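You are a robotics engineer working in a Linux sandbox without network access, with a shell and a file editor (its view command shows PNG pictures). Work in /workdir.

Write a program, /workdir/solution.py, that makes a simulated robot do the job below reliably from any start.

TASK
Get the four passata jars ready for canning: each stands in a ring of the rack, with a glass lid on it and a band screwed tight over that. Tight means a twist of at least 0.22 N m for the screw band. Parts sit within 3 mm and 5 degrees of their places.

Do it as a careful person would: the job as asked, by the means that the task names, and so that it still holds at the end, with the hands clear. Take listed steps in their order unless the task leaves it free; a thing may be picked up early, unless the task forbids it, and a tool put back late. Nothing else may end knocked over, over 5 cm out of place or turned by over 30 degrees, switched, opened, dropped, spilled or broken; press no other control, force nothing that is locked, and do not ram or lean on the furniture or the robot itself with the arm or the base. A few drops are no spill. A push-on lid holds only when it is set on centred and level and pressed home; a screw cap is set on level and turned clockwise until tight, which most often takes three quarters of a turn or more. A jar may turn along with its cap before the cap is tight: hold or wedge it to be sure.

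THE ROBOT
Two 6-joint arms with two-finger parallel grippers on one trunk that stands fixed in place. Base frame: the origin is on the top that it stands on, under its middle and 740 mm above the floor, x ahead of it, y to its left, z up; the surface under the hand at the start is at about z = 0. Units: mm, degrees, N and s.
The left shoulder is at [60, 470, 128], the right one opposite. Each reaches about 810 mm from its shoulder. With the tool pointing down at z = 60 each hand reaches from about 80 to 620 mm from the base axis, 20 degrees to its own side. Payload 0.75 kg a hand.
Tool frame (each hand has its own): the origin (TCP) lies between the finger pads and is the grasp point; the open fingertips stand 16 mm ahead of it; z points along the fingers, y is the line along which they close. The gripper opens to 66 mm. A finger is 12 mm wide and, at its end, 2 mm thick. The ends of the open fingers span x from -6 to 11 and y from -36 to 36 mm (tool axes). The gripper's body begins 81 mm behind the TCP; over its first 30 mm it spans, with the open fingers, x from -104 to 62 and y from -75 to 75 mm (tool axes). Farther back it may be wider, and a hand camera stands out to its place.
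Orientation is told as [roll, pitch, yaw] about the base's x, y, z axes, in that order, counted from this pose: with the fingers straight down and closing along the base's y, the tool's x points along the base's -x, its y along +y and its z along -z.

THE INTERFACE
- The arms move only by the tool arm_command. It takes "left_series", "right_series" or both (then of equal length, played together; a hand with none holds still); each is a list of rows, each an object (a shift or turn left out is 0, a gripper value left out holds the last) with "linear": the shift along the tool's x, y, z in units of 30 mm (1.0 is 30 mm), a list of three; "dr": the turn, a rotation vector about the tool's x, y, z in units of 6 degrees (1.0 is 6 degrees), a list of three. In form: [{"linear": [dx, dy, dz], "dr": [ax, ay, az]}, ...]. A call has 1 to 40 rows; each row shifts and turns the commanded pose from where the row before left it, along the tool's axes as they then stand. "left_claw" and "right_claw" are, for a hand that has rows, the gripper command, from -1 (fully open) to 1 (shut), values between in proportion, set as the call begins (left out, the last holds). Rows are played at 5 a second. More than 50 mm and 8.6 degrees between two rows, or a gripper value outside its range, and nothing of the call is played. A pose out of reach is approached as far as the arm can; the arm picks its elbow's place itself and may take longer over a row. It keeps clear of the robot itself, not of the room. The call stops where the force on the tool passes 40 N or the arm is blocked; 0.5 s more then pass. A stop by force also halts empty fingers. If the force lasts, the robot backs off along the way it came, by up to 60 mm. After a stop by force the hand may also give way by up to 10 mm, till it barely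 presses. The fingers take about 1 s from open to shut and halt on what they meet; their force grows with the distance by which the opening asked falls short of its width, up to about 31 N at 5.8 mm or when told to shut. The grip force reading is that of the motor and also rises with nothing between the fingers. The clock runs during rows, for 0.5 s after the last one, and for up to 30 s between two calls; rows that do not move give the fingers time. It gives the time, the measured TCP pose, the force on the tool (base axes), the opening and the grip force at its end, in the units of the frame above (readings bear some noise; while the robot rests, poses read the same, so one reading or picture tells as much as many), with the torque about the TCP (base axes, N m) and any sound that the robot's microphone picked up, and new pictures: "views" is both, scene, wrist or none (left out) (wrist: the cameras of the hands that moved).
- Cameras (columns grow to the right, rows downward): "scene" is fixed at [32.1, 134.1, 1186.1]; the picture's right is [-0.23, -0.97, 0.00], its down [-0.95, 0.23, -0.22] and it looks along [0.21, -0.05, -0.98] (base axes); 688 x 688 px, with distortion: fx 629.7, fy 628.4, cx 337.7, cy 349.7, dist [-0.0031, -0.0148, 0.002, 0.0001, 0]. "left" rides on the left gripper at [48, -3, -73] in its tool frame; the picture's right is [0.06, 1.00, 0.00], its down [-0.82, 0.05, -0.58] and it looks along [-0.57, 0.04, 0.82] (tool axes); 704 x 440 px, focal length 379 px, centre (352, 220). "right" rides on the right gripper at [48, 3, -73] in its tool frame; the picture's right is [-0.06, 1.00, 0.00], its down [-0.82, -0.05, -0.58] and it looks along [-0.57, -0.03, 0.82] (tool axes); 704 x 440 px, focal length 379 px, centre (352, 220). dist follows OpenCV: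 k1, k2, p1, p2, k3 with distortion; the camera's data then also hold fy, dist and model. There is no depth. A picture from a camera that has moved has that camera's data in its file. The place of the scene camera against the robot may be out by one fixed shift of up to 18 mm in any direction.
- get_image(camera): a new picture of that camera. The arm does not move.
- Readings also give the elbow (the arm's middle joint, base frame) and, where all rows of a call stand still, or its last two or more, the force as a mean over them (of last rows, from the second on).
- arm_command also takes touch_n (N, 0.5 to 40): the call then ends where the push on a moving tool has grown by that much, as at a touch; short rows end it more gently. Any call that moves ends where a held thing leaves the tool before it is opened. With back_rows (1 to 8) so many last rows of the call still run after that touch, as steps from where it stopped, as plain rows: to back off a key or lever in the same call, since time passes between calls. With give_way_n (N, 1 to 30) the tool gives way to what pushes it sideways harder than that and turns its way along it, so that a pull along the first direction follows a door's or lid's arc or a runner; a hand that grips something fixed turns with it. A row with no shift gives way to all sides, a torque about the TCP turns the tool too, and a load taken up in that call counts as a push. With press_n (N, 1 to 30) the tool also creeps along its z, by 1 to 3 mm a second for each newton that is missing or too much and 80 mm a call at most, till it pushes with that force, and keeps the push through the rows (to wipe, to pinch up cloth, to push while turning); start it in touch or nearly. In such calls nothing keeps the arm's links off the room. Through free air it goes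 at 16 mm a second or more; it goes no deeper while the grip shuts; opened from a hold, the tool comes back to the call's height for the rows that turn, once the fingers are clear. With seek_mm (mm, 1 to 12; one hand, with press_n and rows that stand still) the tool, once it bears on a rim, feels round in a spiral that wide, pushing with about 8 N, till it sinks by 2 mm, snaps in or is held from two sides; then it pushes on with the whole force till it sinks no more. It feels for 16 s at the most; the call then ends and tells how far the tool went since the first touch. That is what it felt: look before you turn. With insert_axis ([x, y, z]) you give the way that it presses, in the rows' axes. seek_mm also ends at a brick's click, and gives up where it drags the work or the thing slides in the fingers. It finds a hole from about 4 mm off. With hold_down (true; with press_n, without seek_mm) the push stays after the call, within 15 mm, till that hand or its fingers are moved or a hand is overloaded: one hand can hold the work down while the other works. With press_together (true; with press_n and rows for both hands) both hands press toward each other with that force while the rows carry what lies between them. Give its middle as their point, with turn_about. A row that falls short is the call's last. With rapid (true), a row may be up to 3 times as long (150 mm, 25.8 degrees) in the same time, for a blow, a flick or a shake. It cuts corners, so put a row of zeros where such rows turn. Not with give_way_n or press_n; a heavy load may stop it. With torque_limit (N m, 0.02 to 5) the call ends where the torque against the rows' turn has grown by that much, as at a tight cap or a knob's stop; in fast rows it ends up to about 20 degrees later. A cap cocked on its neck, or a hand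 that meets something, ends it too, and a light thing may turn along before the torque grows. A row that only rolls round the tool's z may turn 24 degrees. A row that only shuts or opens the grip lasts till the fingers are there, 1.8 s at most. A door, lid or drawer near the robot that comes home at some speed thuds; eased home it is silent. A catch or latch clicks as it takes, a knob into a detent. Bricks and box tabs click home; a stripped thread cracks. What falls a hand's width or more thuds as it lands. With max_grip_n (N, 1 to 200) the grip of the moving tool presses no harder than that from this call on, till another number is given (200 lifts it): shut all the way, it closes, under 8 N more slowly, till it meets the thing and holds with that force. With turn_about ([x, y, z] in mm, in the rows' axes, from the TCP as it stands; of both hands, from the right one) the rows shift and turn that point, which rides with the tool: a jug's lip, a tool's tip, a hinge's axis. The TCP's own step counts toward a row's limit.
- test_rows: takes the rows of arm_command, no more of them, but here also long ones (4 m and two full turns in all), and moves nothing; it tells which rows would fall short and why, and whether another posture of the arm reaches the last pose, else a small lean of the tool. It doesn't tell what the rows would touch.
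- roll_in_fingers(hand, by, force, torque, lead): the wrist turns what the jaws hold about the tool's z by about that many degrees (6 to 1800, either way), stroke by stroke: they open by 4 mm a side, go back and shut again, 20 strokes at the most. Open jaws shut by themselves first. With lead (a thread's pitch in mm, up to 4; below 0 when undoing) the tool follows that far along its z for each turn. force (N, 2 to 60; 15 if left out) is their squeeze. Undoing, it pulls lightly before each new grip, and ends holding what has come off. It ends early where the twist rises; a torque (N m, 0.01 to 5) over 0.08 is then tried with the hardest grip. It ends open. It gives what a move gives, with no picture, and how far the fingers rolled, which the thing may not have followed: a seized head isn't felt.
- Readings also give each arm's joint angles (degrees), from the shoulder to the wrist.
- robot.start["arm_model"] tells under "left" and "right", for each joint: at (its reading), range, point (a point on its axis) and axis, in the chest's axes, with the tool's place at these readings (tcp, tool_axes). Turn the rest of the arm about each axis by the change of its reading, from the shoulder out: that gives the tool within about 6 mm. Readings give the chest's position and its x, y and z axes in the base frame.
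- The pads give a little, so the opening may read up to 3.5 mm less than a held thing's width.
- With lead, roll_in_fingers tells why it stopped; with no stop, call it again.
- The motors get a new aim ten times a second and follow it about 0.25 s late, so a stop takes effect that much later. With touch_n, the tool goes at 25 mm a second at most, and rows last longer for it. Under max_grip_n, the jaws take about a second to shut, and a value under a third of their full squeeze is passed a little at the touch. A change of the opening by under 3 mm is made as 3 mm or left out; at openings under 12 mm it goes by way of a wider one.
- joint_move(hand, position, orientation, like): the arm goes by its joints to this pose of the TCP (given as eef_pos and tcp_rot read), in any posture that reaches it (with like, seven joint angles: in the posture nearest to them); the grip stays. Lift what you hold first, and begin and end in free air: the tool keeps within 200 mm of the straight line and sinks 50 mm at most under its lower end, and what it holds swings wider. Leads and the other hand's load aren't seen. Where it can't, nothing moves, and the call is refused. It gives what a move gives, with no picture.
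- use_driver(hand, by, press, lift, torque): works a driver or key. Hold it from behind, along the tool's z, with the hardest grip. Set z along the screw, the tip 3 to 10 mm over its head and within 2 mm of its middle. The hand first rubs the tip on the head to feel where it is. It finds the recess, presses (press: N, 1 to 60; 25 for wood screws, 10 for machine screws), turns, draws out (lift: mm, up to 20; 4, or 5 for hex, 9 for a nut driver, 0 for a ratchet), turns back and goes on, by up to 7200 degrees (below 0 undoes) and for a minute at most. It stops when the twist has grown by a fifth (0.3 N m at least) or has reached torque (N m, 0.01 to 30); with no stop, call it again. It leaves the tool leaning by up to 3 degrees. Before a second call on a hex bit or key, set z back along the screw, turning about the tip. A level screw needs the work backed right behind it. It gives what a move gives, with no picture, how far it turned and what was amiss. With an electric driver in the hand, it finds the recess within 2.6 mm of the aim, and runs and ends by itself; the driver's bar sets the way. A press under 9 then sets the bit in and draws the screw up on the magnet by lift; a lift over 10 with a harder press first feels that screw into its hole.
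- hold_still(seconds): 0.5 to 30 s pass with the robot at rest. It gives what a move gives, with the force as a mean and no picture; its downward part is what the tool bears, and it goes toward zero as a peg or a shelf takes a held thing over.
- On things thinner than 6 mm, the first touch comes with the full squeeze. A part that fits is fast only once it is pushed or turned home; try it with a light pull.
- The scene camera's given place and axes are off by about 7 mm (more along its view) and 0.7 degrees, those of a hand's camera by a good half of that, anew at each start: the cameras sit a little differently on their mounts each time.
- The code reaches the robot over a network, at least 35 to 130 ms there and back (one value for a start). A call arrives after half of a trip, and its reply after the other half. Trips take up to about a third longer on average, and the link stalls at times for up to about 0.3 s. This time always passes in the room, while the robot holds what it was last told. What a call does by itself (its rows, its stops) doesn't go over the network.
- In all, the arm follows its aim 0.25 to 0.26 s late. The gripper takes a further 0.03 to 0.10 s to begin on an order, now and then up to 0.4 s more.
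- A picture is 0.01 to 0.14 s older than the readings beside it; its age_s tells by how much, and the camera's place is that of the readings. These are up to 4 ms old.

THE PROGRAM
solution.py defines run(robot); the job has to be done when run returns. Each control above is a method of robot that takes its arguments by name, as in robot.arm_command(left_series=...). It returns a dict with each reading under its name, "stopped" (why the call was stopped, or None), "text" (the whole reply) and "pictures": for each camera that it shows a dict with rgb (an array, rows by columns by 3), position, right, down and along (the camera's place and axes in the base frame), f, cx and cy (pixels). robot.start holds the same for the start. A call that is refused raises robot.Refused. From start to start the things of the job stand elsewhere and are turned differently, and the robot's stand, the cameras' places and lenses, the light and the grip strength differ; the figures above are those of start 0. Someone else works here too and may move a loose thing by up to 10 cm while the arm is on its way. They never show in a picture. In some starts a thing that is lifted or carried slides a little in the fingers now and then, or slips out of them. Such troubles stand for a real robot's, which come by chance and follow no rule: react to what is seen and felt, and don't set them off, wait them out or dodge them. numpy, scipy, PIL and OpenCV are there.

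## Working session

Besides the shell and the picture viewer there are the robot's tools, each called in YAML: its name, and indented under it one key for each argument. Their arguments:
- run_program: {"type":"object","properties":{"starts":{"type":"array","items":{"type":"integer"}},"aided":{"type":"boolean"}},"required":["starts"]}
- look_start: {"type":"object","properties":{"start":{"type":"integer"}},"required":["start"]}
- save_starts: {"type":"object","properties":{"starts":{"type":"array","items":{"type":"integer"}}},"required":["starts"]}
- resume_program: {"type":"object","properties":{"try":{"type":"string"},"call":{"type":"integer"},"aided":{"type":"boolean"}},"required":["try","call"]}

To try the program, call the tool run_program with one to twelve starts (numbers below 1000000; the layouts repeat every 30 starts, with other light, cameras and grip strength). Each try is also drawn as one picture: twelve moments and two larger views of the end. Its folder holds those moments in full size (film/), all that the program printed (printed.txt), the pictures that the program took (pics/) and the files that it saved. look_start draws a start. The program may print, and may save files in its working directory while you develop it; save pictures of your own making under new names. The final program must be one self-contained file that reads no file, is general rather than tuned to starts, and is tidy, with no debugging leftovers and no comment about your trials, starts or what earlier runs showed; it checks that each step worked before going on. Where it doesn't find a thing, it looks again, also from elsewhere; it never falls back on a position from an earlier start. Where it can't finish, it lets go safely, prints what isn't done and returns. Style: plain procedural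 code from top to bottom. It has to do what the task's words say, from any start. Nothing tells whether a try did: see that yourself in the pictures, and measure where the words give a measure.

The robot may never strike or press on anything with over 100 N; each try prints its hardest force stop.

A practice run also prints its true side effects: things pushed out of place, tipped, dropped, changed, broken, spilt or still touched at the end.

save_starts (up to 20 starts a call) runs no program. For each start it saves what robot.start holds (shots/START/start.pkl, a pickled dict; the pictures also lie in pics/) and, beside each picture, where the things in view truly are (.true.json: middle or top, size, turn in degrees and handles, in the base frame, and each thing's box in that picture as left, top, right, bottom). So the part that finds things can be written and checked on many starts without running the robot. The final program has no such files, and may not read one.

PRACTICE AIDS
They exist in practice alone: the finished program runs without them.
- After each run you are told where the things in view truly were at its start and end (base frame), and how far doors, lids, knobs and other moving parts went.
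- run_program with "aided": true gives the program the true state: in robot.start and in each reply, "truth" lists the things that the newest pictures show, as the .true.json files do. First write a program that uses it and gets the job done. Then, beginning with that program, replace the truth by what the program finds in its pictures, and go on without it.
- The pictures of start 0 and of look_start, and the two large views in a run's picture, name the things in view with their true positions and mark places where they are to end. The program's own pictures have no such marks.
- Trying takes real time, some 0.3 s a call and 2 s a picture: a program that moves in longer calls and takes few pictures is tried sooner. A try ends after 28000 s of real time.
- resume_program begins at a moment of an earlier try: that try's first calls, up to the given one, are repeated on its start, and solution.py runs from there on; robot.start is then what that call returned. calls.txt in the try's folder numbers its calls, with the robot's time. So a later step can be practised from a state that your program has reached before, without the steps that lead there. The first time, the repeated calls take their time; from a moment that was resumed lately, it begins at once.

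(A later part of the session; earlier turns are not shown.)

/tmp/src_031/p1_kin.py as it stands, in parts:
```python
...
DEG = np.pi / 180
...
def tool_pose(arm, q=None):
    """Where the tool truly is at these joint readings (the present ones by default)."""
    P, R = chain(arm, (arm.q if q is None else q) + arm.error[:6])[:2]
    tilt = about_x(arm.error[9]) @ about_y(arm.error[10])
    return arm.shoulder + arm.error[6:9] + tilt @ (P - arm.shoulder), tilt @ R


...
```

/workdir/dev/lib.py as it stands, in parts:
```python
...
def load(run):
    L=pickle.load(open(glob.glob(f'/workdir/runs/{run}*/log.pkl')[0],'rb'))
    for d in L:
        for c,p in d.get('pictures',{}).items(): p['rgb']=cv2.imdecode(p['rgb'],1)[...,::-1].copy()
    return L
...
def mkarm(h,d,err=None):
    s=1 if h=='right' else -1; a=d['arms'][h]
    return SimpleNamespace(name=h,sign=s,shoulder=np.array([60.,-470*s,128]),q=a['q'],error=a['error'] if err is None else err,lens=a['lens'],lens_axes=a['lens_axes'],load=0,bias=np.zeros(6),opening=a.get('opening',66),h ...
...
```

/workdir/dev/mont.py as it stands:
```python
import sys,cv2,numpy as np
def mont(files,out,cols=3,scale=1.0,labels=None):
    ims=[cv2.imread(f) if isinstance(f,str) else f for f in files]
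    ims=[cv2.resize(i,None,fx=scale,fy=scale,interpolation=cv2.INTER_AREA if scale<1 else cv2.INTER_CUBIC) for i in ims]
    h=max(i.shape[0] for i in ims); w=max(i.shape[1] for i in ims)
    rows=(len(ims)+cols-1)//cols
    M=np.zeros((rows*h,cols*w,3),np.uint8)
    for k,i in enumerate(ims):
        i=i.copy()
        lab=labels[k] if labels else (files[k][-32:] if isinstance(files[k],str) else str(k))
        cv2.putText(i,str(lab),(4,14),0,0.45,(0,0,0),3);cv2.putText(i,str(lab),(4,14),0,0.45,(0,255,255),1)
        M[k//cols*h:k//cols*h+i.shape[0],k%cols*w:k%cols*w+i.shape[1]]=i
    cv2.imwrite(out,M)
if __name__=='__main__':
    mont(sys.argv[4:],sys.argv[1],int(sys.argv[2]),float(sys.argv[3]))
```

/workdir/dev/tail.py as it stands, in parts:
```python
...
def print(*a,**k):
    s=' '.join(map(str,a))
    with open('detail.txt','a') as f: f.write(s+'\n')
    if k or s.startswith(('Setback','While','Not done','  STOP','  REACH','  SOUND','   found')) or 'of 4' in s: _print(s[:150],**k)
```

run_program:
  starts: [72,73,74,75,76,77,78,79,80,81,82,83]

```text
start 72: the program ran to its end; ended at 1975 s after 907 calls; force stops 0; side effects: none; picture: runs/031_start72/film.png
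truly, at the start (base frame, mm): canning rack middle [258.0, 79.0, 31.0], turned 178.0 degrees; passata jar middle [409.0, 250.0, 48.0], turned -71.0 degrees; glass lid middle [281.0, -157.0, 8.0], turned 40.0 degrees; passata jar middle [66.0, 241.0, 48.0], turned 7.0 degrees; glass lid middle [220.0, -366.0, 8.0], turned -140.0 degrees; passata jar middle [274.0, 278.0, 48.0], turned -129.0 degrees; glass lid middle [233.0, -509.0, 8.0], turned -14.0 degrees; passata jar middle [376.0, 475.0, 48.0], turned -97.0 degrees; glass lid middle [365.0, -420.0, 8.0], turned 76.0 degrees; screw band middle [427.0, -196.0, 11.0], turned 67.0 degrees; screw band middle [142.0, -90.0, 11.0], turned -103.0 degrees; screw band middle [422.0, -311.0, 11.0], turned -120.0 degrees; screw band middle [128.0, -205.0, 11.0], turned 73.0 degrees; canner pot middle [595.0, 485.0, 80.0], turned -90.0 degrees
truly, at the end (base frame, mm): canning rack middle [258.0, 79.0, 31.0], turned 178.0 degrees; passata jar middle [306.0, 122.0, 54.0], turned -24.0 degrees; glass lid middle [303.0, 32.0, 102.0], turned 123.0 degrees; passata jar middle [302.0, 32.0, 54.0], turned 113.0 degrees; glass lid middle [211.0, 32.0, 102.0], turned 5.0 degrees; passata jar middle [211.0, 33.0, 54.0], turned -71.0 degrees; glass lid middle [212.0, 125.0, 102.0], turned -180.0 degrees; passata jar middle [213.0, 126.0, 54.0], turned -76.0 degrees; glass lid middle [307.0, 122.0, 102.0], turned -120.0 degrees; screw band middle [306.0, 122.0, 98.0], turned 18.0 degrees; screw band middle [302.0, 32.0, 98.0], turned 153.0 degrees; screw band middle [213.0, 126.0, 98.0], turned -159.0 degrees; screw band middle [211.0, 33.0, 98.0], turned 19.0 degrees; canner pot middle [595.0, 485.0, 80.0], turned -90.0 degrees
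4 of 4 jars stand closed in the rack.

start 73: the program ran to its end; ended at 1884 s after 920 calls; force stops 0; side effects: none; picture: runs/031_start73/film.png
truly, at the start (base frame, mm): canning rack middle [369.0, 155.0, 31.0], turned 84.0 degrees; passata jar middle [247.0, 435.0, 48.0], turned 155.0 degrees; glass lid middle [171.0, -60.0, 8.0], turned -121.0 degrees; passata jar middle [294.0, 322.0, 48.0], turned -99.0 degrees; glass lid middle [200.0, -151.0, 8.0], turned -87.0 degrees; passata jar middle [429.0, 335.0, 48.0], turned -176.0 degrees; glass lid middle [363.0, -45.0, 8.0], turned 30.0 degrees; passata jar middle [391.0, 570.0, 48.0], turned 150.0 degrees; glass lid middle [285.0, -146.0, 8.0], turned 162.0 degrees; screw band middle [158.0, 175.0, 11.0], turned -38.0 degrees; screw band middle [546.0, -343.0, 11.0], turned -160.0 degrees; screw band middle [248.0, -277.0, 11.0], turned 161.0 degrees; screw band middle [528.0, -211.0, 11.0], turned 80.0 degrees; canner load leaflet middle [607.0, 130.0, 133.0], turned -87.0 degrees; canner pot middle [595.0, 585.0, 80.0], turned -90.0 degrees
truly, at the end (base frame, mm): canning rack middle [369.0, 155.0, 31.0], turned 84.0 degrees; passata jar middle [319.0, 113.0, 54.0], turned -174.0 degrees; glass lid middle [410.0, 105.0, 102.0], turned -47.0 degrees; passata jar middle [410.0, 104.0, 54.0], turned -49.0 degrees; glass lid middle [420.0, 195.0, 102.0], turned 52.0 degrees; passata jar middle [420.0, 195.0, 54.0], turned -150.0 degrees; glass lid middle [329.0, 204.0, 102.0], turned 170.0 degrees; passata jar middle [329.0, 204.0, 54.0], turned 159.0 degrees; glass lid middle [318.0, 113.0, 102.0], turned -81.0 degrees; screw band middle [410.0, 104.0, 98.0], turned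 -135.0 degrees; screw band middle [329.0, 204.0, 98.0], turned 174.0 degrees; screw band middle [420.0, 195.0, 98.0], turned 106.0 degrees; screw band middle [319.0, 113.0, 98.0], turned 40.0 degrees; canner pot middle [595.0, 585.0, 80.0], turned -90.0 degrees
4 of 4 jars stand closed in the rack.

start 74: the program ran to its end; ended at 1907 s after 913 calls; force stops 0; side effects: none; picture: runs/031_start74/film.png
truly, at the start (base frame, mm): canning rack middle [326.0, 168.0, 31.0], turned 10.0 degrees; passata jar middle [202.0, 353.0, 48.0], turned -40.0 degrees; glass lid middle [154.0, 33.0, 8.0], turned 93.0 degrees; passata jar middle [294.0, 372.0, 48.0], turned -92.0 degrees; glass lid middle [282.0, -81.0, 8.0], turned -19.0 degrees; passata jar middle [410.0, 346.0, 48.0], turned -33.0 degrees; glass lid middle [12.0, -183.0, 8.0], turned -169.0 degrees; passata jar middle [392.0, 569.0, 48.0], turned -150.0 degrees; glass lid middle [317.0, -368.0, 8.0], turned -103.0 degrees; screw band middle [397.0, -33.0, 11.0], turned -1.0 degrees; screw band middle [270.0, -170.0, 11.0], turned -135.0 degrees; screw band middle [399.0, -295.0, 11.0], turned -109.0 degrees; screw band middle [438.0, -200.0, 11.0], turned 63.0 degrees; canner load leaflet middle [588.0, 77.0, 133.0], turned -83.0 degrees
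truly, at the end (base frame, mm): canning rack middle [326.0, 168.0, 31.0], turned 10.0 degrees; passata jar middle [379.0, 131.0, 54.0], turned 27.0 degrees; glass lid middle [289.0, 114.0, 102.0], turned -158.0 degrees; passata jar middle [290.0, 114.0, 54.0], turned -38.0 degrees; glass lid middle [380.0, 131.0, 102.0], turned 68.0 degrees; passata jar middle [364.0, 221.0, 54.0], turned 22.0 degrees; glass lid middle [364.0, 220.0, 102.0], turned -79.0 degrees; passata jar middle [273.0, 204.0, 54.0], turned -149.0 degrees; glass lid middle [273.0, 205.0, 102.0], turned 50.0 degrees; screw band middle [379.0, 131.0, 98.0], turned -75.0 degrees; screw band middle [290.0, 114.0, 98.0], turned 137.0 degrees; screw band middle [273.0, 204.0, 98.0], turned -147.0 degrees; screw band middle [364.0, 221.0, 98.0], turned 3.0 degrees; canner pot middle [595.0, 585.0, 80.0], turned -90.0 degrees
4 of 4 jars stand closed in the rack.

start 75: the program ran to its end; ended at 2278 s after 1052 calls; force stops 0; side effects: none; picture: runs/031_start75/film.png
truly, at the start (base frame, mm): canning rack middle [214.0, 23.0, 31.0], turned -6.0 degrees; passata jar middle [-14.0, 327.0, 48.0], turned -58.0 degrees; glass lid middle [54.0, 189.0, 8.0], turned -29.0 degrees; passata jar middle [249.0, 261.0, 48.0], turned 119.0 degrees; glass lid middle [387.0, -205.0, 8.0], turned 148.0 degrees; passata jar middle [89.0, 284.0, 48.0], turned 135.0 degrees; glass lid middle [407.0, -70.0, 8.0], turned 110.0 degrees; passata jar middle [376.0, 220.0, 48.0], turned 67.0 degrees; glass lid middle [137.0, -289.0, 8.0], turned -80.0 degrees; screw band middle [286.0, -204.0, 11.0], turned -127.0 degrees; screw band middle [397.0, 126.0, 11.0], turned -59.0 degrees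; screw band middle [382.0, 37.0, 11.0], turned 82.0 degrees; screw band middle [260.0, -380.0, 11.0], turned -29.0 degrees; canner load leaflet middle [561.0, 43.0, 133.0], turned -89.0 degrees
truly, at the end (base frame, mm): canning rack middle [214.0, 23.0, 31.0], turned -6.0 degrees; passata jar middle [174.0, 72.0, 54.0], turned -36.0 degrees; glass lid middle [174.0, 72.0, 102.0], turned 84.0 degrees; passata jar middle [256.0, -26.0, 54.0], turned -117.0 degrees; glass lid middle [165.0, -17.0, 102.0], turned -135.0 degrees; passata jar middle [165.0, -18.0, 54.0], turned 177.0 degrees; glass lid middle [265.0, 62.0, 102.0], turned 100.0 degrees; passata jar middle [266.0, 63.0, 54.0], turned 118.0 degrees; glass lid middle [256.0, -26.0, 102.0], turned 92.0 degrees; screw band middle [256.0, -26.0, 98.0], turned -134.0 degrees; screw band middle [174.0, 72.0, 98.0], turned 168.0 degrees; screw band middle [266.0, 63.0, 98.0], turned 43.0 degrees; screw band middle [165.0, -18.0, 98.0], turned -126.0 degrees; canner pot middle [545.0, 535.0, 80.0], turned -90.0 degrees
Setback: a lid is not where it was
   found again lid [76.0, -290.0, 16.0] False True t 607.2 
  STOP t 925.9 call 419 ['play', 'follow', 'follow', 'move', 'travel', 'go_to'] stopped in row 5 (right hand): the held thing left the tool; the comma
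Setback: the right arm was stopped: stopped in row 5 (right hand): the held thing left the tool; the commanded pose is now the measured one
   found again band [-33.9, -135.4, 28.0] lying True t 953.4 
   found standing [46.6, -98.5, 103.5] 
4 of 4 jars stand closed in the rack.

start 76: the program ran to its end; ended at 1951 s after 919 calls; force stops 0; side effects: none; picture: runs/031_start76/film.png
truly, at the start (base frame, mm): canning rack middle [341.0, 22.0, 31.0], turned -179.0 degrees; passata jar middle [143.0, 189.0, 48.0], turned -89.0 degrees; glass lid middle [154.0, -132.0, 8.0], turned 164.0 degrees; passata jar middle [354.0, 229.0, 48.0], turned -163.0 degrees; glass lid middle [152.0, 33.0, 8.0], turned 59.0 degrees; passata jar middle [238.0, 202.0, 48.0], turned 84.0 degrees; glass lid middle [264.0, -223.0, 8.0], turned 120.0 degrees; passata jar middle [348.0, 379.0, 48.0], turned -158.0 degrees; glass lid middle [166.0, -356.0, 8.0], turned 46.0 degrees; screw band middle [358.0, -154.0, 11.0], turned -111.0 degrees; screw band middle [366.0, -417.0, 11.0], turned 138.0 degrees; screw band middle [502.0, -300.0, 11.0], turned -113.0 degrees; screw band middle [408.0, -258.0, 11.0], turned 110.0 degrees; canner load leaflet middle [602.0, -22.0, 133.0], turned -93.0 degrees
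truly, at the end (base frame, mm): canning rack middle [341.0, 22.0, 31.0], turned -179.0 degrees; passata jar middle [388.0, -23.0, 54.0], turned -43.0 degrees; glass lid middle [388.0, -23.0, 102.0], turned -139.0 degrees; passata jar middle [295.0, -24.0, 54.0], turned -165.0 degrees; glass lid middle [386.0, 67.0, 102.0], turned 72.0 degrees; passata jar middle [386.0, 68.0, 54.0], turned 144.0 degrees; glass lid middle [296.0, -24.0, 102.0], turned -171.0 degrees; passata jar middle [295.0, 68.0, 54.0], turned -112.0 degrees; glass lid middle [295.0, 68.0, 102.0], turned -180.0 degrees; screw band middle [388.0, -23.0, 98.0], turned 116.0 degrees; screw band middle [295.0, 68.0, 98.0], turned 116.0 degrees; screw band middle [295.0, -24.0, 98.0], turned -99.0 degrees; screw band middle [386.0, 68.0, 98.0], turned 10.0 degrees; canner pot middle [595.0, 435.0, 80.0], turned -90.0 degrees
  STOP t 933.0 call 425 ['play', 'follow', 'follow', 'move', 'lift', 'g'] stopped in row 9 (right hand): the held thing left the tool; the commanded p
Setback: the right arm was stopped: stopped in row 9 (right hand): the held thing left the tool; the commanded pose is now the measured one
   found again band [170.0, -195.9, 28.0] lying True t 969.9 
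   found standing [180.7, -108.5, 103.4] 
4 of 4 jars stand closed in the rack.

start 77: the program ran to its end; ended at 1850 s after 898 calls; force stops 0; side effects: none; picture: runs/031_start77/film.png
truly, at the start (base frame, mm): canning rack middle [323.0, -15.0, 31.0], turned -3.0 degrees; passata jar middle [251.0, 186.0, 48.0], turned -20.0 degrees; glass lid middle [459.0, -185.0, 8.0], turned 78.0 degrees; passata jar middle [152.0, 301.0, 48.0], turned 3.0 degrees; glass lid middle [337.0, -282.0, 8.0], turned -104.0 degrees; passata jar middle [334.0, 184.0, 48.0], turned -89.0 degrees; glass lid middle [250.0, -441.0, 8.0], turned -51.0 degrees; passata jar middle [314.0, 376.0, 48.0], turned 57.0 degrees; glass lid middle [90.0, -104.0, 8.0], turned -71.0 degrees; screw band middle [534.0, -320.0, 11.0], turned -29.0 degrees; screw band middle [379.0, -196.0, 11.0], turned 80.0 degrees; screw band middle [259.0, -194.0, 11.0], turned 28.0 degrees; screw band middle [456.0, -459.0, 11.0], turned 81.0 degrees; canner pot middle [595.0, 435.0, 80.0], turned -90.0 degrees
truly, at the end (base frame, mm): canning rack middle [323.0, -15.0, 31.0], turned -3.0 degrees; passata jar middle [372.0, 29.0, 54.0], turned 39.0 degrees; glass lid middle [279.0, 32.0, 102.0], turned 74.0 degrees; passata jar middle [280.0, 33.0, 54.0], turned 88.0 degrees; glass lid middle [368.0, -62.0, 102.0], turned -21.0 degrees; passata jar middle [368.0, -62.0, 54.0], turned -86.0 degrees; glass lid middle [275.0, -58.0, 102.0], turned 78.0 degrees; passata jar middle [275.0, -58.0, 54.0], turned 53.0 degrees; glass lid middle [373.0, 29.0, 102.0], turned 33.0 degrees; screw band middle [280.0, 33.0, 98.0], turned -124.0 degrees; screw band middle [368.0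, -62.0, 98.0], turned 1.0 degrees; screw band middle [372.0, 29.0, 98.0], turned -43.0 degrees; screw band middle [275.0, -58.0, 98.0], turned 16.0 degrees; canner pot middle [595.0, 435.0, 80.0], turned -90.0 degrees
Setback: a band is not where it was
   found again band [511.0, -272.0, 21.0] False True t 1130.7 
4 of 4 jars stand closed in the rack.

start 78: the program ran to its end; ended at 1880 s after 893 calls; force stops 0; side effects: none; picture: runs/031_start78/film.png
truly, at the start (base frame, mm): canning rack middle [364.0, 23.0, 31.0], turned -98.0 degrees; passata jar middle [313.0, 427.0, 48.0], turned -6.0 degrees; glass lid middle [24.0, -297.0, 8.0], turned 26.0 degrees; passata jar middle [219.0, 395.0, 48.0], turned -135.0 degrees; glass lid middle [333.0, -302.0, 8.0], turned 137.0 degrees; passata jar middle [335.0, 204.0, 48.0], turned 49.0 degrees; glass lid middle [105.0, -244.0, 8.0], turned 52.0 degrees; passata jar middle [195.0, 252.0, 48.0], turned 138.0 degrees; glass lid middle [485.0, -266.0, 8.0], turned -160.0 degrees; screw band middle [147.0, -108.0, 11.0], turned 112.0 degrees; screw band middle [364.0, -149.0, 11.0], turned 52.0 degrees; screw band middle [476.0, -373.0, 11.0], turned 26.0 degrees; screw band middle [319.0, -458.0, 11.0], turned 73.0 degrees; canner load leaflet middle [613.0, 13.0, 133.0], turned -91.0 degrees
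truly, at the end (base frame, mm): canning rack middle [364.0, 23.0, 31.0], turned -98.0 degrees; passata jar middle [324.0, 73.0, 54.0], turned 7.0 degrees; glass lid middle [415.0, 62.0, 102.0], turned 112.0 degrees; passata jar middle [311.0, -18.0, 54.0], turned -158.0 degrees; glass lid middle [311.0, -18.0, 102.0], turned -148.0 degrees; passata jar middle [414.0, 62.0, 54.0], turned 133.0 degrees; glass lid middle [403.0, -29.0, 102.0], turned 84.0 degrees; passata jar middle [403.0, -29.0, 54.0], turned 156.0 degrees; glass lid middle [324.0, 74.0, 102.0], turned -83.0 degrees; screw band middle [403.0, -29.0, 98.0], turned -50.0 degrees; screw band middle [414.0, 62.0, 98.0], turned -66.0 degrees; screw band middle [324.0, 73.0, 98.0], turned -11.0 degrees; screw band middle [311.0, -18.0, 98.0], turned -11.0 degrees; canner pot middle [595.0, 485.0, 80.0], turned -90.0 degrees
4 of 4 jars stand closed in the rack.

start 79: the program ran to its end; ended at 1908 s after 906 calls; force stops 0; side effects: none; picture: runs/031_start79/film.png
truly, at the start (base frame, mm): canning rack middle [388.0, 79.0, 31.0], turned 90.0 degrees; passata jar middle [222.0, 132.0, 48.0], turned 96.0 degrees; glass lid middle [202.0, 270.0, 8.0], turned 154.0 degrees; passata jar middle [272.0, 361.0, 48.0], turned -162.0 degrees; glass lid middle [320.0, -104.0, 8.0], turned 131.0 degrees; passata jar middle [128.0, 172.0, 48.0], turned -82.0 degrees; glass lid middle [142.0, 63.0, 8.0], turned 97.0 degrees; passata jar middle [392.0, 431.0, 48.0], turned 88.0 degrees; glass lid middle [177.0, -397.0, 8.0], turned 170.0 degrees; screw band middle [498.0, -213.0, 11.0], turned 37.0 degrees; screw band middle [263.0, -406.0, 11.0], turned -153.0 degrees; screw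 band middle [80.0, -149.0, 11.0], turned 13.0 degrees; screw band middle [552.0, -366.0, 11.0], turned -82.0 degrees; canner load leaflet middle [617.0, 94.0, 133.0], turned -91.0 degrees
truly, at the end (base frame, mm): canning rack middle [388.0, 79.0, 31.0], turned 90.0 degrees; passata jar middle [434.0, 34.0, 54.0], turned -173.0 degrees; glass lid middle [435.0, 126.0, 102.0], turned -135.0 degrees; passata jar middle [435.0, 126.0, 54.0], turned -122.0 degrees; glass lid middle [342.0, 32.0, 102.0], turned -117.0 degrees; passata jar middle [342.0, 33.0, 54.0], turned 5.0 degrees; glass lid middle [434.0, 34.0, 102.0], turned -157.0 degrees; passata jar middle [343.0, 124.0, 54.0], turned 134.0 degrees; glass lid middle [343.0, 124.0, 102.0], turned -27.0 degrees; screw band middle [342.0, 33.0, 98.0], turned 3.0 degrees; screw band middle [435.0, 126.0, 98.0], turned 166.0 degrees; screw band middle [434.0, 34.0, 98.0], turned -69.0 degrees; screw band middle [343.0, 124.0, 98.0], turned -98.0 degrees; canner pot middle [595.0, 535.0, 80.0], turned -90.0 degrees
Setback: a band is not where it was
   found again band [64.0, -101.0, 21.0] False True t 386.7 
4 of 4 jars stand closed in the rack.

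start 80: the program ran to its end; ended at 1986 s after 932 calls; force stops 0; side effects: none; picture: runs/031_start80/film.png
truly, at the start (base frame, mm): canning rack middle [224.0, 114.0, 31.0], turned 86.0 degrees; passata jar middle [103.0, 327.0, 48.0], turned -82.0 degrees; glass lid middle [295.0, -130.0, 8.0], turned -160.0 degrees; passata jar middle [426.0, 255.0, 48.0], turned -136.0 degrees; glass lid middle [278.0, -326.0, 8.0], turned -9.0 degrees; passata jar middle [443.0, 91.0, 48.0], turned 26.0 degrees; glass lid middle [185.0, -441.0, 8.0], turned 98.0 degrees; passata jar middle [255.0, 387.0, 48.0], turned -20.0 degrees; glass lid middle [456.0, -101.0, 8.0], turned -180.0 degrees; screw band middle [275.0, -48.0, 11.0], turned -109.0 degrees; screw band middle [557.0, -186.0, 11.0], turned 158.0 degrees; screw band middle [306.0, -237.0, 11.0], turned -60.0 degrees; screw band middle [420.0, -7.0, 11.0], turned -166.0 degrees; canner load leaflet middle [611.0, 132.0, 133.0], turned -88.0 degrees
truly, at the end (base frame, mm): canning rack middle [224.0, 114.0, 31.0], turned 86.0 degrees; passata jar middle [176.0, 70.0, 54.0], turned -7.0 degrees; glass lid middle [267.0, 64.0, 102.0], turned -61.0 degrees; passata jar middle [274.0, 156.0, 54.0], turned -97.0 degrees; glass lid middle [176.0, 70.0, 102.0], turned 121.0 degrees; passata jar middle [267.0, 64.0, 54.0], turned 77.0 degrees; glass lid middle [183.0, 162.0, 102.0], turned -103.0 degrees; passata jar middle [182.0, 162.0, 54.0], turned 28.0 degrees; glass lid middle [274.0, 156.0, 102.0], turned 4.0 degrees; screw band middle [267.0, 64.0, 98.0], turned 113.0 degrees; screw band middle [182.0, 162.0, 98.0], turned 112.0 degrees; screw band middle [176.0, 70.0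, 98.0], turned -132.0 degrees; screw band middle [274.0, 156.0, 98.0], turned 122.0 degrees; canner pot middle [595.0, 535.0, 80.0], turned -90.0 degrees
Setback: the right arm cannot reach [148. -43. 162.]
  STOP t 1578.0 call 747 ['play', 'follow', 'follow', 'move', 'travel', 'go_to'] stopped in row 7 (right hand): the held thing left the tool; the comm
Setback: the right arm was stopped: stopped in row 7 (right hand): the held thing left the tool; the commanded pose is now the measured one
   found again lid [240.8, -431.0, 16.0] False True t 1619.6 
4 of 4 jars stand closed in the rack.

start 81: the program ran to its end; ended at 1836 s after 883 calls; force stops 0; side effects: none; picture: runs/031_start81/film.png
truly, at the start (base frame, mm): canning rack middle [336.0, 34.0, 31.0], turned -100.0 degrees; passata jar middle [66.0, 198.0, 48.0], turned 170.0 degrees; glass lid middle [49.0, -163.0, 8.0], turned 106.0 degrees; passata jar middle [189.0, 282.0, 48.0], turned -11.0 degrees; glass lid middle [441.0, -441.0, 8.0], turned 56.0 degrees; passata jar middle [131.0, -6.0, 48.0], turned 168.0 degrees; glass lid middle [294.0, -417.0, 8.0], turned 89.0 degrees; passata jar middle [334.0, 250.0, 48.0], turned 38.0 degrees; glass lid middle [318.0, -141.0, 8.0], turned -31.0 degrees; screw band middle [500.0, -281.0, 11.0], turned -128.0 degrees; screw band middle [221.0, -226.0, 11.0], turned -83.0 degrees; screw band middle [349.0, -246.0, 11.0], turned -137.0 degrees; screw band middle [418.0, -136.0, 11.0], turned 97.0 degrees; canner load leaflet middle [597.0, 47.0, 133.0], turned -94.0 degrees
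truly, at the end (base frame, mm): canning rack middle [336.0, 34.0, 31.0], turned -100.0 degrees; passata jar middle [388.0, 72.0, 54.0], turned -73.0 degrees; glass lid middle [375.0, -20.0, 102.0], turned 117.0 degrees; passata jar middle [283.0, -4.0, 54.0], turned -8.0 degrees; glass lid middle [299.0, 85.0, 102.0], turned -144.0 degrees; passata jar middle [375.0, -19.0, 54.0], turned -149.0 degrees; glass lid middle [282.0, -4.0, 102.0], turned 180.0 degrees; passata jar middle [299.0, 86.0, 54.0], turned 84.0 degrees; glass lid middle [388.0, 73.0, 102.0], turned 40.0 degrees; screw band middle [299.0, 86.0, 98.0], turned -174.0 degrees; screw band middle [375.0, -19.0, 98.0], turned 148.0 degrees; screw band middle [283.0, -4.0, 98.0], turned 99.0 degrees; screw band middle [388.0, 72.0, 98.0], turned -65.0 degrees; canner pot middle [595.0, 485.0, 80.0], turned -90.0 degrees
4 of 4 jars stand closed in the rack.

start 82: the program ran to its end; ended at 1920 s after 900 calls; force stops 0; side effects: none; picture: runs/031_start82/film.png
truly, at the start (base frame, mm): canning rack middle [352.0, -47.0, 31.0], turned -83.0 degrees; passata jar middle [293.0, 128.0, 48.0], turned 21.0 degrees; glass lid middle [301.0, -378.0, 8.0], turned -141.0 degrees; passata jar middle [177.0, 320.0, 48.0], turned 63.0 degrees; glass lid middle [380.0, -315.0, 8.0], turned 100.0 degrees; passata jar middle [89.0, 145.0, 48.0], turned 108.0 degrees; glass lid middle [504.0, -486.0, 8.0], turned -6.0 degrees; passata jar middle [394.0, 168.0, 48.0], turned 93.0 degrees; glass lid middle [48.0, -289.0, 8.0], turned -90.0 degrees; screw band middle [392.0, -469.0, 11.0], turned 111.0 degrees; screw band middle [430.0, -239.0, 11.0], turned -163.0 degrees; screw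 band middle [306.0, -268.0, 11.0], turned 2.0 degrees; screw band middle [231.0, -494.0, 11.0], turned 108.0 degrees; canner load leaflet middle [607.0, -67.0, 133.0], turned -92.0 degrees
truly, at the end (base frame, mm): canning rack middle [352.0, -47.0, 31.0], turned -83.0 degrees; passata jar middle [301.0, -6.0, 54.0], turned 44.0 degrees; glass lid middle [301.0, -7.0, 102.0], turned -41.0 degrees; passata jar middle [313.0, -97.0, 54.0], turned 94.0 degrees; glass lid middle [405.0, -86.0, 102.0], turned 142.0 degrees; passata jar middle [392.0, 4.0, 54.0], turned -154.0 degrees; glass lid middle [312.0, -97.0, 102.0], turned 131.0 degrees; passata jar middle [405.0, -86.0, 54.0], turned 110.0 degrees; glass lid middle [392.0, 4.0, 102.0], turned -20.0 degrees; screw band middle [313.0, -97.0, 98.0], turned 44.0 degrees; screw band middle [301.0, -6.0, 98.0], turned -34.0 degrees; screw band middle [392.0, 4.0, 98.0], turned -27.0 degrees; screw band middle [405.0, -86.0, 98.0], turned 46.0 degrees; canner pot middle [595.0, 385.0, 80.0], turned -90.0 degrees
Setback: a lid is not where it was
   found again lid [370.0, -416.0, 16.0] False True t 763.7 
4 of 4 jars stand closed in the rack.

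start 83: the program ran to its end; ended at 2086 s after 990 calls; force stops 0; side effects: none; picture: runs/031_start83/film.png
truly, at the start (base frame, mm): canning rack middle [279.0, 149.0, 31.0], turned -99.0 degrees; passata jar middle [320.0, 533.0, 48.0], turned 156.0 degrees; glass lid middle [433.0, -68.0, 8.0], turned 86.0 degrees; passata jar middle [209.0, 327.0, 48.0], turned 159.0 degrees; glass lid middle [464.0, -290.0, 8.0], turned 44.0 degrees; passata jar middle [413.0, 326.0, 48.0], turned 157.0 degrees; glass lid middle [69.0, -120.0, 8.0], turned -40.0 degrees; passata jar middle [358.0, 424.0, 48.0], turned 59.0 degrees; glass lid middle [81.0, -242.0, 8.0], turned 80.0 degrees; screw band middle [408.0, -145.0, 11.0], turned -162.0 degrees; screw band middle [264.0, -252.0, 11.0], turned -20.0 degrees; screw band middle [282.0, -137.0, 11.0], turned 7.0 degrees; screw band middle [292.0, -361.0, 11.0], turned -155.0 degrees; canner load leaflet middle [592.0, 121.0, 133.0], turned -87.0 degrees
truly, at the end (base frame, mm): canning rack middle [280.0, 149.0, 31.0], turned -100.0 degrees; passata jar middle [333.0, 186.0, 54.0], turned 158.0 degrees; glass lid middle [333.0, 186.0, 102.0], turned -91.0 degrees; passata jar middle [318.0, 95.0, 54.0], turned -146.0 degrees; glass lid middle [243.0, 200.0, 102.0], turned -172.0 degrees; passata jar middle [227.0, 110.0, 54.0], turned -172.0 degrees; glass lid middle [318.0, 95.0, 102.0], turned 50.0 degrees; passata jar middle [242.0, 200.0, 54.0], turned 83.0 degrees; glass lid middle [227.0, 110.0, 102.0], turned 161.0 degrees; screw band middle [333.0, 186.0, 98.0], turned 120.0 degrees; screw band middle [227.0, 110.0, 98.0], turned -85.0 degrees; screw band middle [318.0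, 95.0, 98.0], turned -72.0 degrees; screw band middle [242.0, 200.0, 98.0], turned 165.0 degrees; canner pot middle [595.0, 585.0, 80.0], turned -90.0 degrees
Setback: a lid is not where it was
   found again lid [451.0, -8.0, 16.0] False True t 1143.8 
Setback: the right arm cannot reach [447. -12.  44.]
Setback: the right arm cannot reach [413.  -7.  21.]
Setback: the right arm cannot reach [413.  -7.  21.]
Setback: the right arm cannot reach [413.  -7.  21.]
4 of 4 jars stand closed in the rack.
```

```bash
cd /workdir; grep -B8 -A12 "cannot reach" runs/031_start80/detail.txt | cut -c1-170; echo ------; grep -B6 -A10 "cannot reach" runs/031_start83/detail.txt | cut -c1-170; python3 - <<'E'
import glob,re,collections
C=collections.Counter()
for f in sorted(glob.glob('runs/031*/detail.txt')):
    seq=[]
    for l in open(f):
        if l.startswith('   lower'): seq.append(l.strip())
        elif l.startswith('t ') and 'call' in l:
            st=l.split()[4]
            if st in('lidded','banded','racked','placed'):
                C[st,len(seq)]+=1
                if len(seq)>1: print(f.split('/')[1],st); [print('     ',s) for s in seq]
            seq=[]
print(sorted(C.items()))
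E
```

```text
   take l band lean 0 gap 52.0
   lower 678 band over 0.3 lean 0.1 off [-1.3, -0.0] Fz 2.1
t 1453.2 call 684 racked [274.8, 153.0, 109.7]
   take l jar lean 0 gap 45.8
   lower 704 jar over -0.7 lean 0.4 off [-2.6, 0.4] Fz -0.8
t 1499.3 call 708 placed [145.8, -52.5, 95.0]
   take r lid lean -15 gap 44.4
   hold 719 lid [2.7, -0.1, 2.8] 26.7
Setback: the right arm cannot reach [148. -43. 162.]
   lower 734 lid over 0.3 lean 1.7 off [0.3, 0.2] Fz 11.6
   take r lid lean 0 gap 44.0
  STOP t 1578.0 call 747 ['play', 'follow', 'follow', 'move', 'travel', 'go_to'] stopped in row 7 (right hand): the held thing left the tool; the commanded pose is now th
Setback: the right arm was stopped: stopped in row 7 (right hand): the held thing left the tool; the commanded pose is now the measured one
   found again lid [240.8, -431.0, 16.0] False True t 1619.6 
   take r lid lean -0 gap 44.4
   lower 782 lid over 1.4 lean 0.5 off [-0.6, 0.1] Fz 7.7
t 1669.7 call 788 lidded [145.6, -52.2, 104.0]
   take r band lean 0 gap 52.8
   measure 796 lid lidded [145.9, -52.2, 104.0] ([-0.1, 0.2], 0.82)
   lower 806 band over 0.0 lean 0.2 off [0.3, 0.3] Fz 4.3
t 1712.5 call 812 banded [145.4, -52.9, 109.4]
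------
   lower 517 jar over 0.5 lean 0.2 off [-1.9, 0.2] Fz -2.9
t 1106.6 call 521 placed [160.6, -6.8, 95.0]
   measure 523 lid loose [435.0, -66.0, 16.0] None
Setback: a lid is not where it was
   found again lid [451.0, -8.0, 16.0] False True t 1143.8 
   measure 534 lid loose [452.4, -8.0, 16.2] ([-0.4, 0.1], 0.84)
Setback: the right arm cannot reach [447. -12.  44.]
   lower 560 lid over 1.7 lean 3.5 off [-0.9, -1.6] Fz 7.5
Setback: the right arm cannot reach [413.  -7.  21.]
   take l jar lean 0 gap 46.4
   lower 600 jar over 0.4 lean 0.3 off [-2.0, -0.1] Fz -1.6
t 1286.9 call 604 placed [265.6, -36.9, 95.0]
Setback: the right arm cannot reach [413.  -7.  21.]
Setback: the right arm cannot reach [413.  -7.  21.]
   take r lid lean -3 gap 44.3
   lower 654 lid over 4.7 lean 1.0 off [1.0, 0.2] Fz 8.9
t 1394.0 call 660 lidded [264.7, -37.1, 104.5]
   take r band lean 0 gap 52.9
   measure 669 lid lidded [264.9, -37.0, 104.1] ([-0.2, 0.5], 0.81)
   lower 679 band over 0.2 lean 0.5 off [-1.6, 0.3] Fz 5.4
t 1434.1 call 685 banded [264.2, -37.8, 110.0]
t 1549.4 call 726 screwed [262.0, -38.8, 103.0]
   twist True [(0.07, -0.05), (0.25, -0.25), (0.27, -0.25), (0.43, -0.4), (0.38, -0.35)] 7 51.8
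   hold 767 band [-3.1, -0.0, 0.3] -7.0
031_start72 banded
      lower 766 band over -2.3 lean 8.0 off [-3.1, -0.4] Fz 3.0
      lower 779 band over -0.1 lean 0.3 off [-1.4, 0.2] Fz 8.2
031_start77 banded
      lower 758 band over 0.2 lean 10.4 off [-4.6, -0.3] Fz 4.3
      lower 771 band over 0.6 lean 0.6 off [-1.5, -0.4] Fz 6.0
031_start78 banded
      lower 373 band over -0.7 lean 15.4 off [4.8, -0.7] Fz 5.3
      lower 386 band over -0.2 lean 0.5 off [-0.3, 1.1] Fz 6.5
031_start80 lidded
      lower 734 lid over 0.3 lean 1.7 off [0.3, 0.2] Fz 11.6
      lower 782 lid over 1.4 lean 0.5 off [-0.6, 0.1] Fz 7.7
031_start82 lidded
      lower 159 lid over 4.0 lean 11.9 off [4.9, -0.1] Fz 9.7
      lower 172 lid over 2.4 lean 0.4 off [-2.2, 0.1] Fz 8.6
031_start83 placed
      lower 560 lid over 1.7 lean 3.5 off [-0.9, -1.6] Fz 7.5
      lower 600 jar over 0.4 lean 0.3 off [-2.0, -0.1] Fz -1.6
[(('banded', 1), 45), (('banded', 2), 3), (('lidded', 1), 46), (('lidded', 2), 2), (('placed', 1), 47), (('placed', 2), 1), (('racked', 1), 48)]
```

```bash
cd /workdir/dev; cat > t15.py <<'E'
from lib import *
run=sys.argv[1]; a0,a1=int(sys.argv[2]),int(sys.argv[3])
L=pickle.load(open(glob.glob(f'/workdir/runs/{run}*/log.pkl')[0],'rb'))
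for d in L:
    if a0<=d['n']<=a1:
        h=d['hand']
        if 'goal' in d:
            a=mkarm(h,d,L[-1]['arms'][h]['error']); P,R=tool_pose(a,d['q'])
            print(d['n'],h[0],' '.join(d['stack'][3:8]),'P',P.round(0),'z',R[:,2].round(2),'q',(d['q']/DEG).round(0),d[h+'_finger_gap'])
        elif 'htop' in d: print(d['n'],'   hold',d['htop'].round(1),d['haxis'].round(2),d.get('place',np.zeros(0)).round(1))
        elif 'place' in d: print(d['n'],'   place',d['kind'],d['place'].round(1))
print(L[-1]['arms']['right']['error'][:6]/DEG)
E
python3 t15.py 031_start83 532 578 | cut -c1-200; python3 t15.py 031_start83 604 646 | cut -c1-200
```

```text
533 r move travel go_to approach put_on P [449. -10.  66.] z [ 0.13  0.05 -0.99] q [  52.   54.   34.   -6.   86. -145.] 65.9
534    place lid [452.4  -8.   16.2]
535 r move step_to grip put_on advance P [450. -11.  34.] z [ 0.13  0.04 -0.99] q [  52.   55.   39.   -7.   81. -145.] 65.9
536    place lid [452.4  -7.8  15.9]
537 r move step_to settle grip put_on P [449. -12.  17.] z [ 0.12  0.04 -0.99] q [  52.   55.   41.   -7.   79. -145.] 65.9
538 r move step_to settle grip put_on P [448. -13.  20.] z [ 0.11  0.02 -0.99] q [  52.   56.   39.   -7.   81. -145.] 65.9
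539 r move step_to settle grip put_on P [449. -11.  17.] z [ 0.11  0.02 -0.99] q [  52.   58.   36.   -7.   83. -145.] 65.9
540 r move step_to settle grip put_on P [447. -12.  18.] z [ 0.1   0.01 -1.  ] q [  52.   58.   35.   -7.   84. -145.] 65.9
541 r move step_to settle grip put_on P [448. -10.  19.] z [ 0.09 -0.01 -1.  ] q [  52.   61.   30.   -6.   88. -146.] 65.9
542 r move step_to settle grip put_on P [448. -11.  18.] z [ 0.08 -0.02 -1.  ] q [  52.   62.   28.   -6.   89. -146.] 65.9
543 r move step_to settle grip put_on P [447. -12.  19.] z [ 0.07 -0.02 -1.  ] q [  52.   62.   27.   -6.   90. -146.] 65.9
548 r move travel go_to look_past put_on_table P [333. -36.  78.] z [-0.03  0.04 -1.  ] q [ 57.  34.  69.   1.  78. 127.] 44.6
549    hold [5.7 0.1 3.5] [ 0.05  0.   -1.  ] []
550 r move travel go_to put_on_table put_back P [415. -14.  77.] z [-0.03  0.03 -1.  ] q [ 52.  54.  33.   0.  95. 122.] 44.6
551 r move lower g put_on_table put_back P [415. -15.  70.] z [-0.04  0.03 -1.  ] q [ 52.  54.  34.   0.  93. 122.] 44.6
552 r move step_to lower g put_on_table P [415. -14.  55.] z [-0.03  0.03 -1.  ] q [ 52.  53.  38.  -0.  90. 122.] 44.6
553    hold [5.8 0.2 3.4] [ 0.05  0.   -1.  ] []
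554 r move step_to lower g put_on_table P [416. -13.  51.] z [-0.03  0.04 -1.  ] q [ 52.  53.  38.   0.  89. 122.] 44.6
555 r move step_to lower g put_on_table P [414. -14.  44.] z [-0.04  0.02 -1.  ] q [ 52.  54.  38.   0.  89. 122.] 44.6
556 r move step_to lower g put_on_table P [414. -13.  36.] z [-0.05  0.01 -1.  ] q [ 52.  56.  37.   0.  90. 122.] 44.6
557 r lower g put_on_table put_back empty_hand P [414. -14.  24.] z [-0.06 -0.   -1.  ] q [ 52.  57.  36.   0.  91. 122.] 44.6
558    hold [5.9 0.3 3.3] [ 0.05  0.   -1.  ] []
559 r lower g put_on_table put_back empty_hand P [416. -12.  21.] z [-0.06 -0.   -1.  ] q [ 52.  59.  34.   0.  91. 122.] 44.6
560    hold [5.8 0.3 3.3] [ 0.05  0.   -1.  ] []
561 r move let_go put_on_table put_back empty_hand P [416. -12.  21.] z [-0.05  0.01 -1.  ] q [ 52.  58.  36.   0.  89. 122.] 44.6
563 r move let_go put_on_table put_back empty_hand P [415. -14.  42.] z [-0.07 -0.01 -1.  ] q [ 52.  59.  30.   0.  96. 122.] 65.6
564 r move travel park recover run P [ 284. -532.  279.] z [-0.01  0.   -1.  ] q [-15. -23. 103.  -3. 102.   3.] 65.6
565 r move travel go_to approach put_on P [407. -15.  63.] z [-0.01 -0.02 -1.  ] q [53. 53. 37. -3. 93.  3.] 65.6
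566    place lid [412.8  -7.7  16.3]
567 r move step_to grip put_on advance P [410. -11.  32.] z [-0.01 -0.02 -1.  ] q [53. 56. 38. -2. 89.  3.] 65.6
568    place lid [412.5  -7.7  15.8]
569 r move step_to settle grip put_on P [410.  -9.  16.] z [-0.01 -0.01 -1.  ] q [53. 56. 40. -2. 86.  3.] 65.6
570 r move step_to settle grip put_on P [410. -11.  16.] z [-0.02 -0.03 -1.  ] q [53. 57. 38. -3. 88.  3.] 65.6
571 r move step_to settle grip put_on P [411.  -9.  16.] z [-0.02 -0.03 -1.  ] q [53. 59. 34. -2. 91.  3.] 65.6
572 r move step_to settle grip put_on P [411. -10.  16.] z [-0.03 -0.05 -1.  ] q [53. 60. 32. -2. 93.  3.] 65.6
573 r move step_to settle grip put_on P [411. -10.  16.] z [-0.04 -0.06 -1.  ] q [53. 61. 29. -2. 95.  3.] 65.6
574 r move step_to settle grip put_on P [410. -11.  16.] z [-0.05 -0.07 -1.  ] q [53. 62. 27. -2. 96.  3.] 65.6
577 r move travel park recover run P [ 281. -532.  281.] z [-0.01  0.   -1.  ] q [-15. -23. 103.  -2. 103.   3.] 65.6
578 l move travel go_to approach take P [316. 536. 145.] z [ 0.  0. -1.] q [ 14. -15. 122.  -1.  74.   0.] 65.9
[-0.53 -0.06  0.43  2.36 -1.61 -3.07]
604 l move travel park approach put_on P [280. 530. 282.] z [ 0.01  0.   -1.  ] q [ 15. -24. 103.  -1. 101.  -0.] 65.6
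605 r move travel go_to approach put_on P [405. -16.  57.] z [-0.01 -0.01 -1.  ] q [54. 52. 39. -2. 91.  3.] 65.6
606    place lid [412.6  -7.7  16.2]
607 r move step_to grip put_on advance P [410. -10.  32.] z [-0.01 -0.01 -1.  ] q [53. 55. 38. -2. 89.  3.] 65.6
608    place lid [412.7  -7.6  16. ]
609 r move step_to settle grip put_on P [412.  -9.  18.] z [-0.01 -0.01 -1.  ] q [53. 57. 38. -2. 87.  3.] 65.6
610 r move step_to settle grip put_on P [412. -10.  16.] z [-0.01 -0.02 -1.  ] q [53. 57. 37. -3. 88.  3.] 65.6
611 r move step_to settle grip put_on P [411. -11.  16.] z [-0.02 -0.04 -1.  ] q [53. 58. 36. -3. 90.  3.] 65.6
612 r move step_to settle grip put_on P [411. -11.  19.] z [-0.03 -0.05 -1.  ] q [53. 60. 32. -3. 93.  3.] 65.6
613 r move step_to settle grip put_on P [412. -10.  17.] z [-0.04 -0.06 -1.  ] q [53. 61. 30. -3. 94.  3.] 65.6
614 r move step_to settle grip put_on P [411. -10.  20.] z [-0.05 -0.07 -1.  ] q [53. 63. 26. -3. 98.  3.] 65.6
617 r move travel park recover run P [ 283. -530.  280.] z [-0.01  0.   -1.  ] q [-15. -23. 103.  -2. 102.   3.] 65.6
618 r move travel go_to approach put_on P [406. -15.  60.] z [-0.01 -0.02 -1.  ] q [53. 53. 38. -2. 92.  3.] 65.6
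619    place lid [412.8  -7.6  16.3]
620 r move step_to grip put_on advance P [410. -10.  31.] z [-0.01 -0.01 -1.  ] q [53. 56. 37. -2. 89.  3.] 65.6
621    place lid [412.6  -7.6  16.1]
622 r move step_to settle grip put_on P [411. -10.  15.] z [-0.01 -0.01 -1.  ] q [53. 56. 39. -2. 87.  3.] 65.6
623 r move step_to settle grip put_on P [412.  -9.  18.] z [-0.02 -0.03 -1.  ] q [53. 58. 36. -2. 90.  3.] 65.6
624 r move step_to settle grip put_on P [411. -10.  19.] z [-0.03 -0.04 -1.  ] q [53. 59. 34. -2. 91.  3.] 65.6
625 r move step_to settle grip put_on P [411. -10.  16.] z [-0.03 -0.05 -1.  ] q [53. 60. 32. -3. 93.  3.] 65.6
626 r move step_to settle grip put_on P [411. -11.  17.] z [-0.04 -0.06 -1.  ] q [53. 62. 29. -3. 95.  3.] 65.6
629 r move travel park recover run P [ 283. -531.  279.] z [-0.01  0.01 -1.  ] q [-15. -23. 103.  -2. 102.   3.] 65.6
630 r move travel go_to approach put_on P [405. -13.  59.] z [-0.01 -0.01 -1.  ] q [54. 53. 37. -2. 92.  4.] 65.6
631    place lid [412.8  -7.6  16.1]
632 r move step_to grip put_on advance P [411.  -9.  29.] z [-0.01 -0.01 -1.  ] q [53. 56. 37. -2. 89.  3.] 65.6
633    place lid [412.6  -7.8  16. ]
634 r move step_to settle grip put_on P [411.  -7.  20.] z [-0.01 -0.   -1.  ] q [53. 56. 39. -2. 87.  3.] 65.6
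635 r move step_to settle grip put_on P [413.  -8.  17.] z [-0.01 -0.01 -1.  ] q [53. 57. 38. -2. 87.  3.] 65.6
636 r move step_to settle grip put_on P [412. -10.  19.] z [-0.02 -0.02 -1.  ] q [53. 57. 37. -2. 88.  3.] 65.6
637 r move step_to settle grip put_on P [413.  -8.  23.] z [-0.02 -0.02 -1.  ] q [53. 58. 35. -2. 90.  3.] 65.6
638 r move step_to settle grip put_on P [412.  -9.  17.] z [-0.02 -0.03 -1.  ] q [53. 58. 35. -2. 90.  3.] 65.6
639 r move step_to settle grip put_on P [411.  -9.  21.] z [-0.03 -0.03 -1.  ] q [53. 59. 34. -2. 91.  3.] 65.6
640 r move step_to settle grip put_on P [411.  -9.  18.] z [-0.04 -0.04 -1.  ] q [53. 60. 31. -2. 93.  3.] 65.6
642 r move lift g put_on advance P [407. -14.  27.] z [-0.06 -0.07 -1.  ] q [53. 60. 29. -2. 97.  3.] 44.3
643 r move travel go_to look_past sight_jar P [341. -79. 164.] z [-0.04 -0.07 -1.  ] q [55. 29. 61. -3. 96. -7.] 44.3
644    hold [-2.7 -0.1  2. ] [ 0.05  0.   -1.  ] [264.3 -37.6  94.9]
645 r move lower g lay_on put_on P [265. -41. 152.] z [-0.03 -0.07 -1.  ] q [65. 27. 66. -2. 93.  3.] 44.3
646 r move step_to lower g lay_on P [263. -40. 135.] z [-0.03 -0.06 -1.  ] q [65. 27. 69. -2. 89.  3.] 44.3
[-0.53 -0.06  0.43  2.36 -1.61 -3.07]
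```

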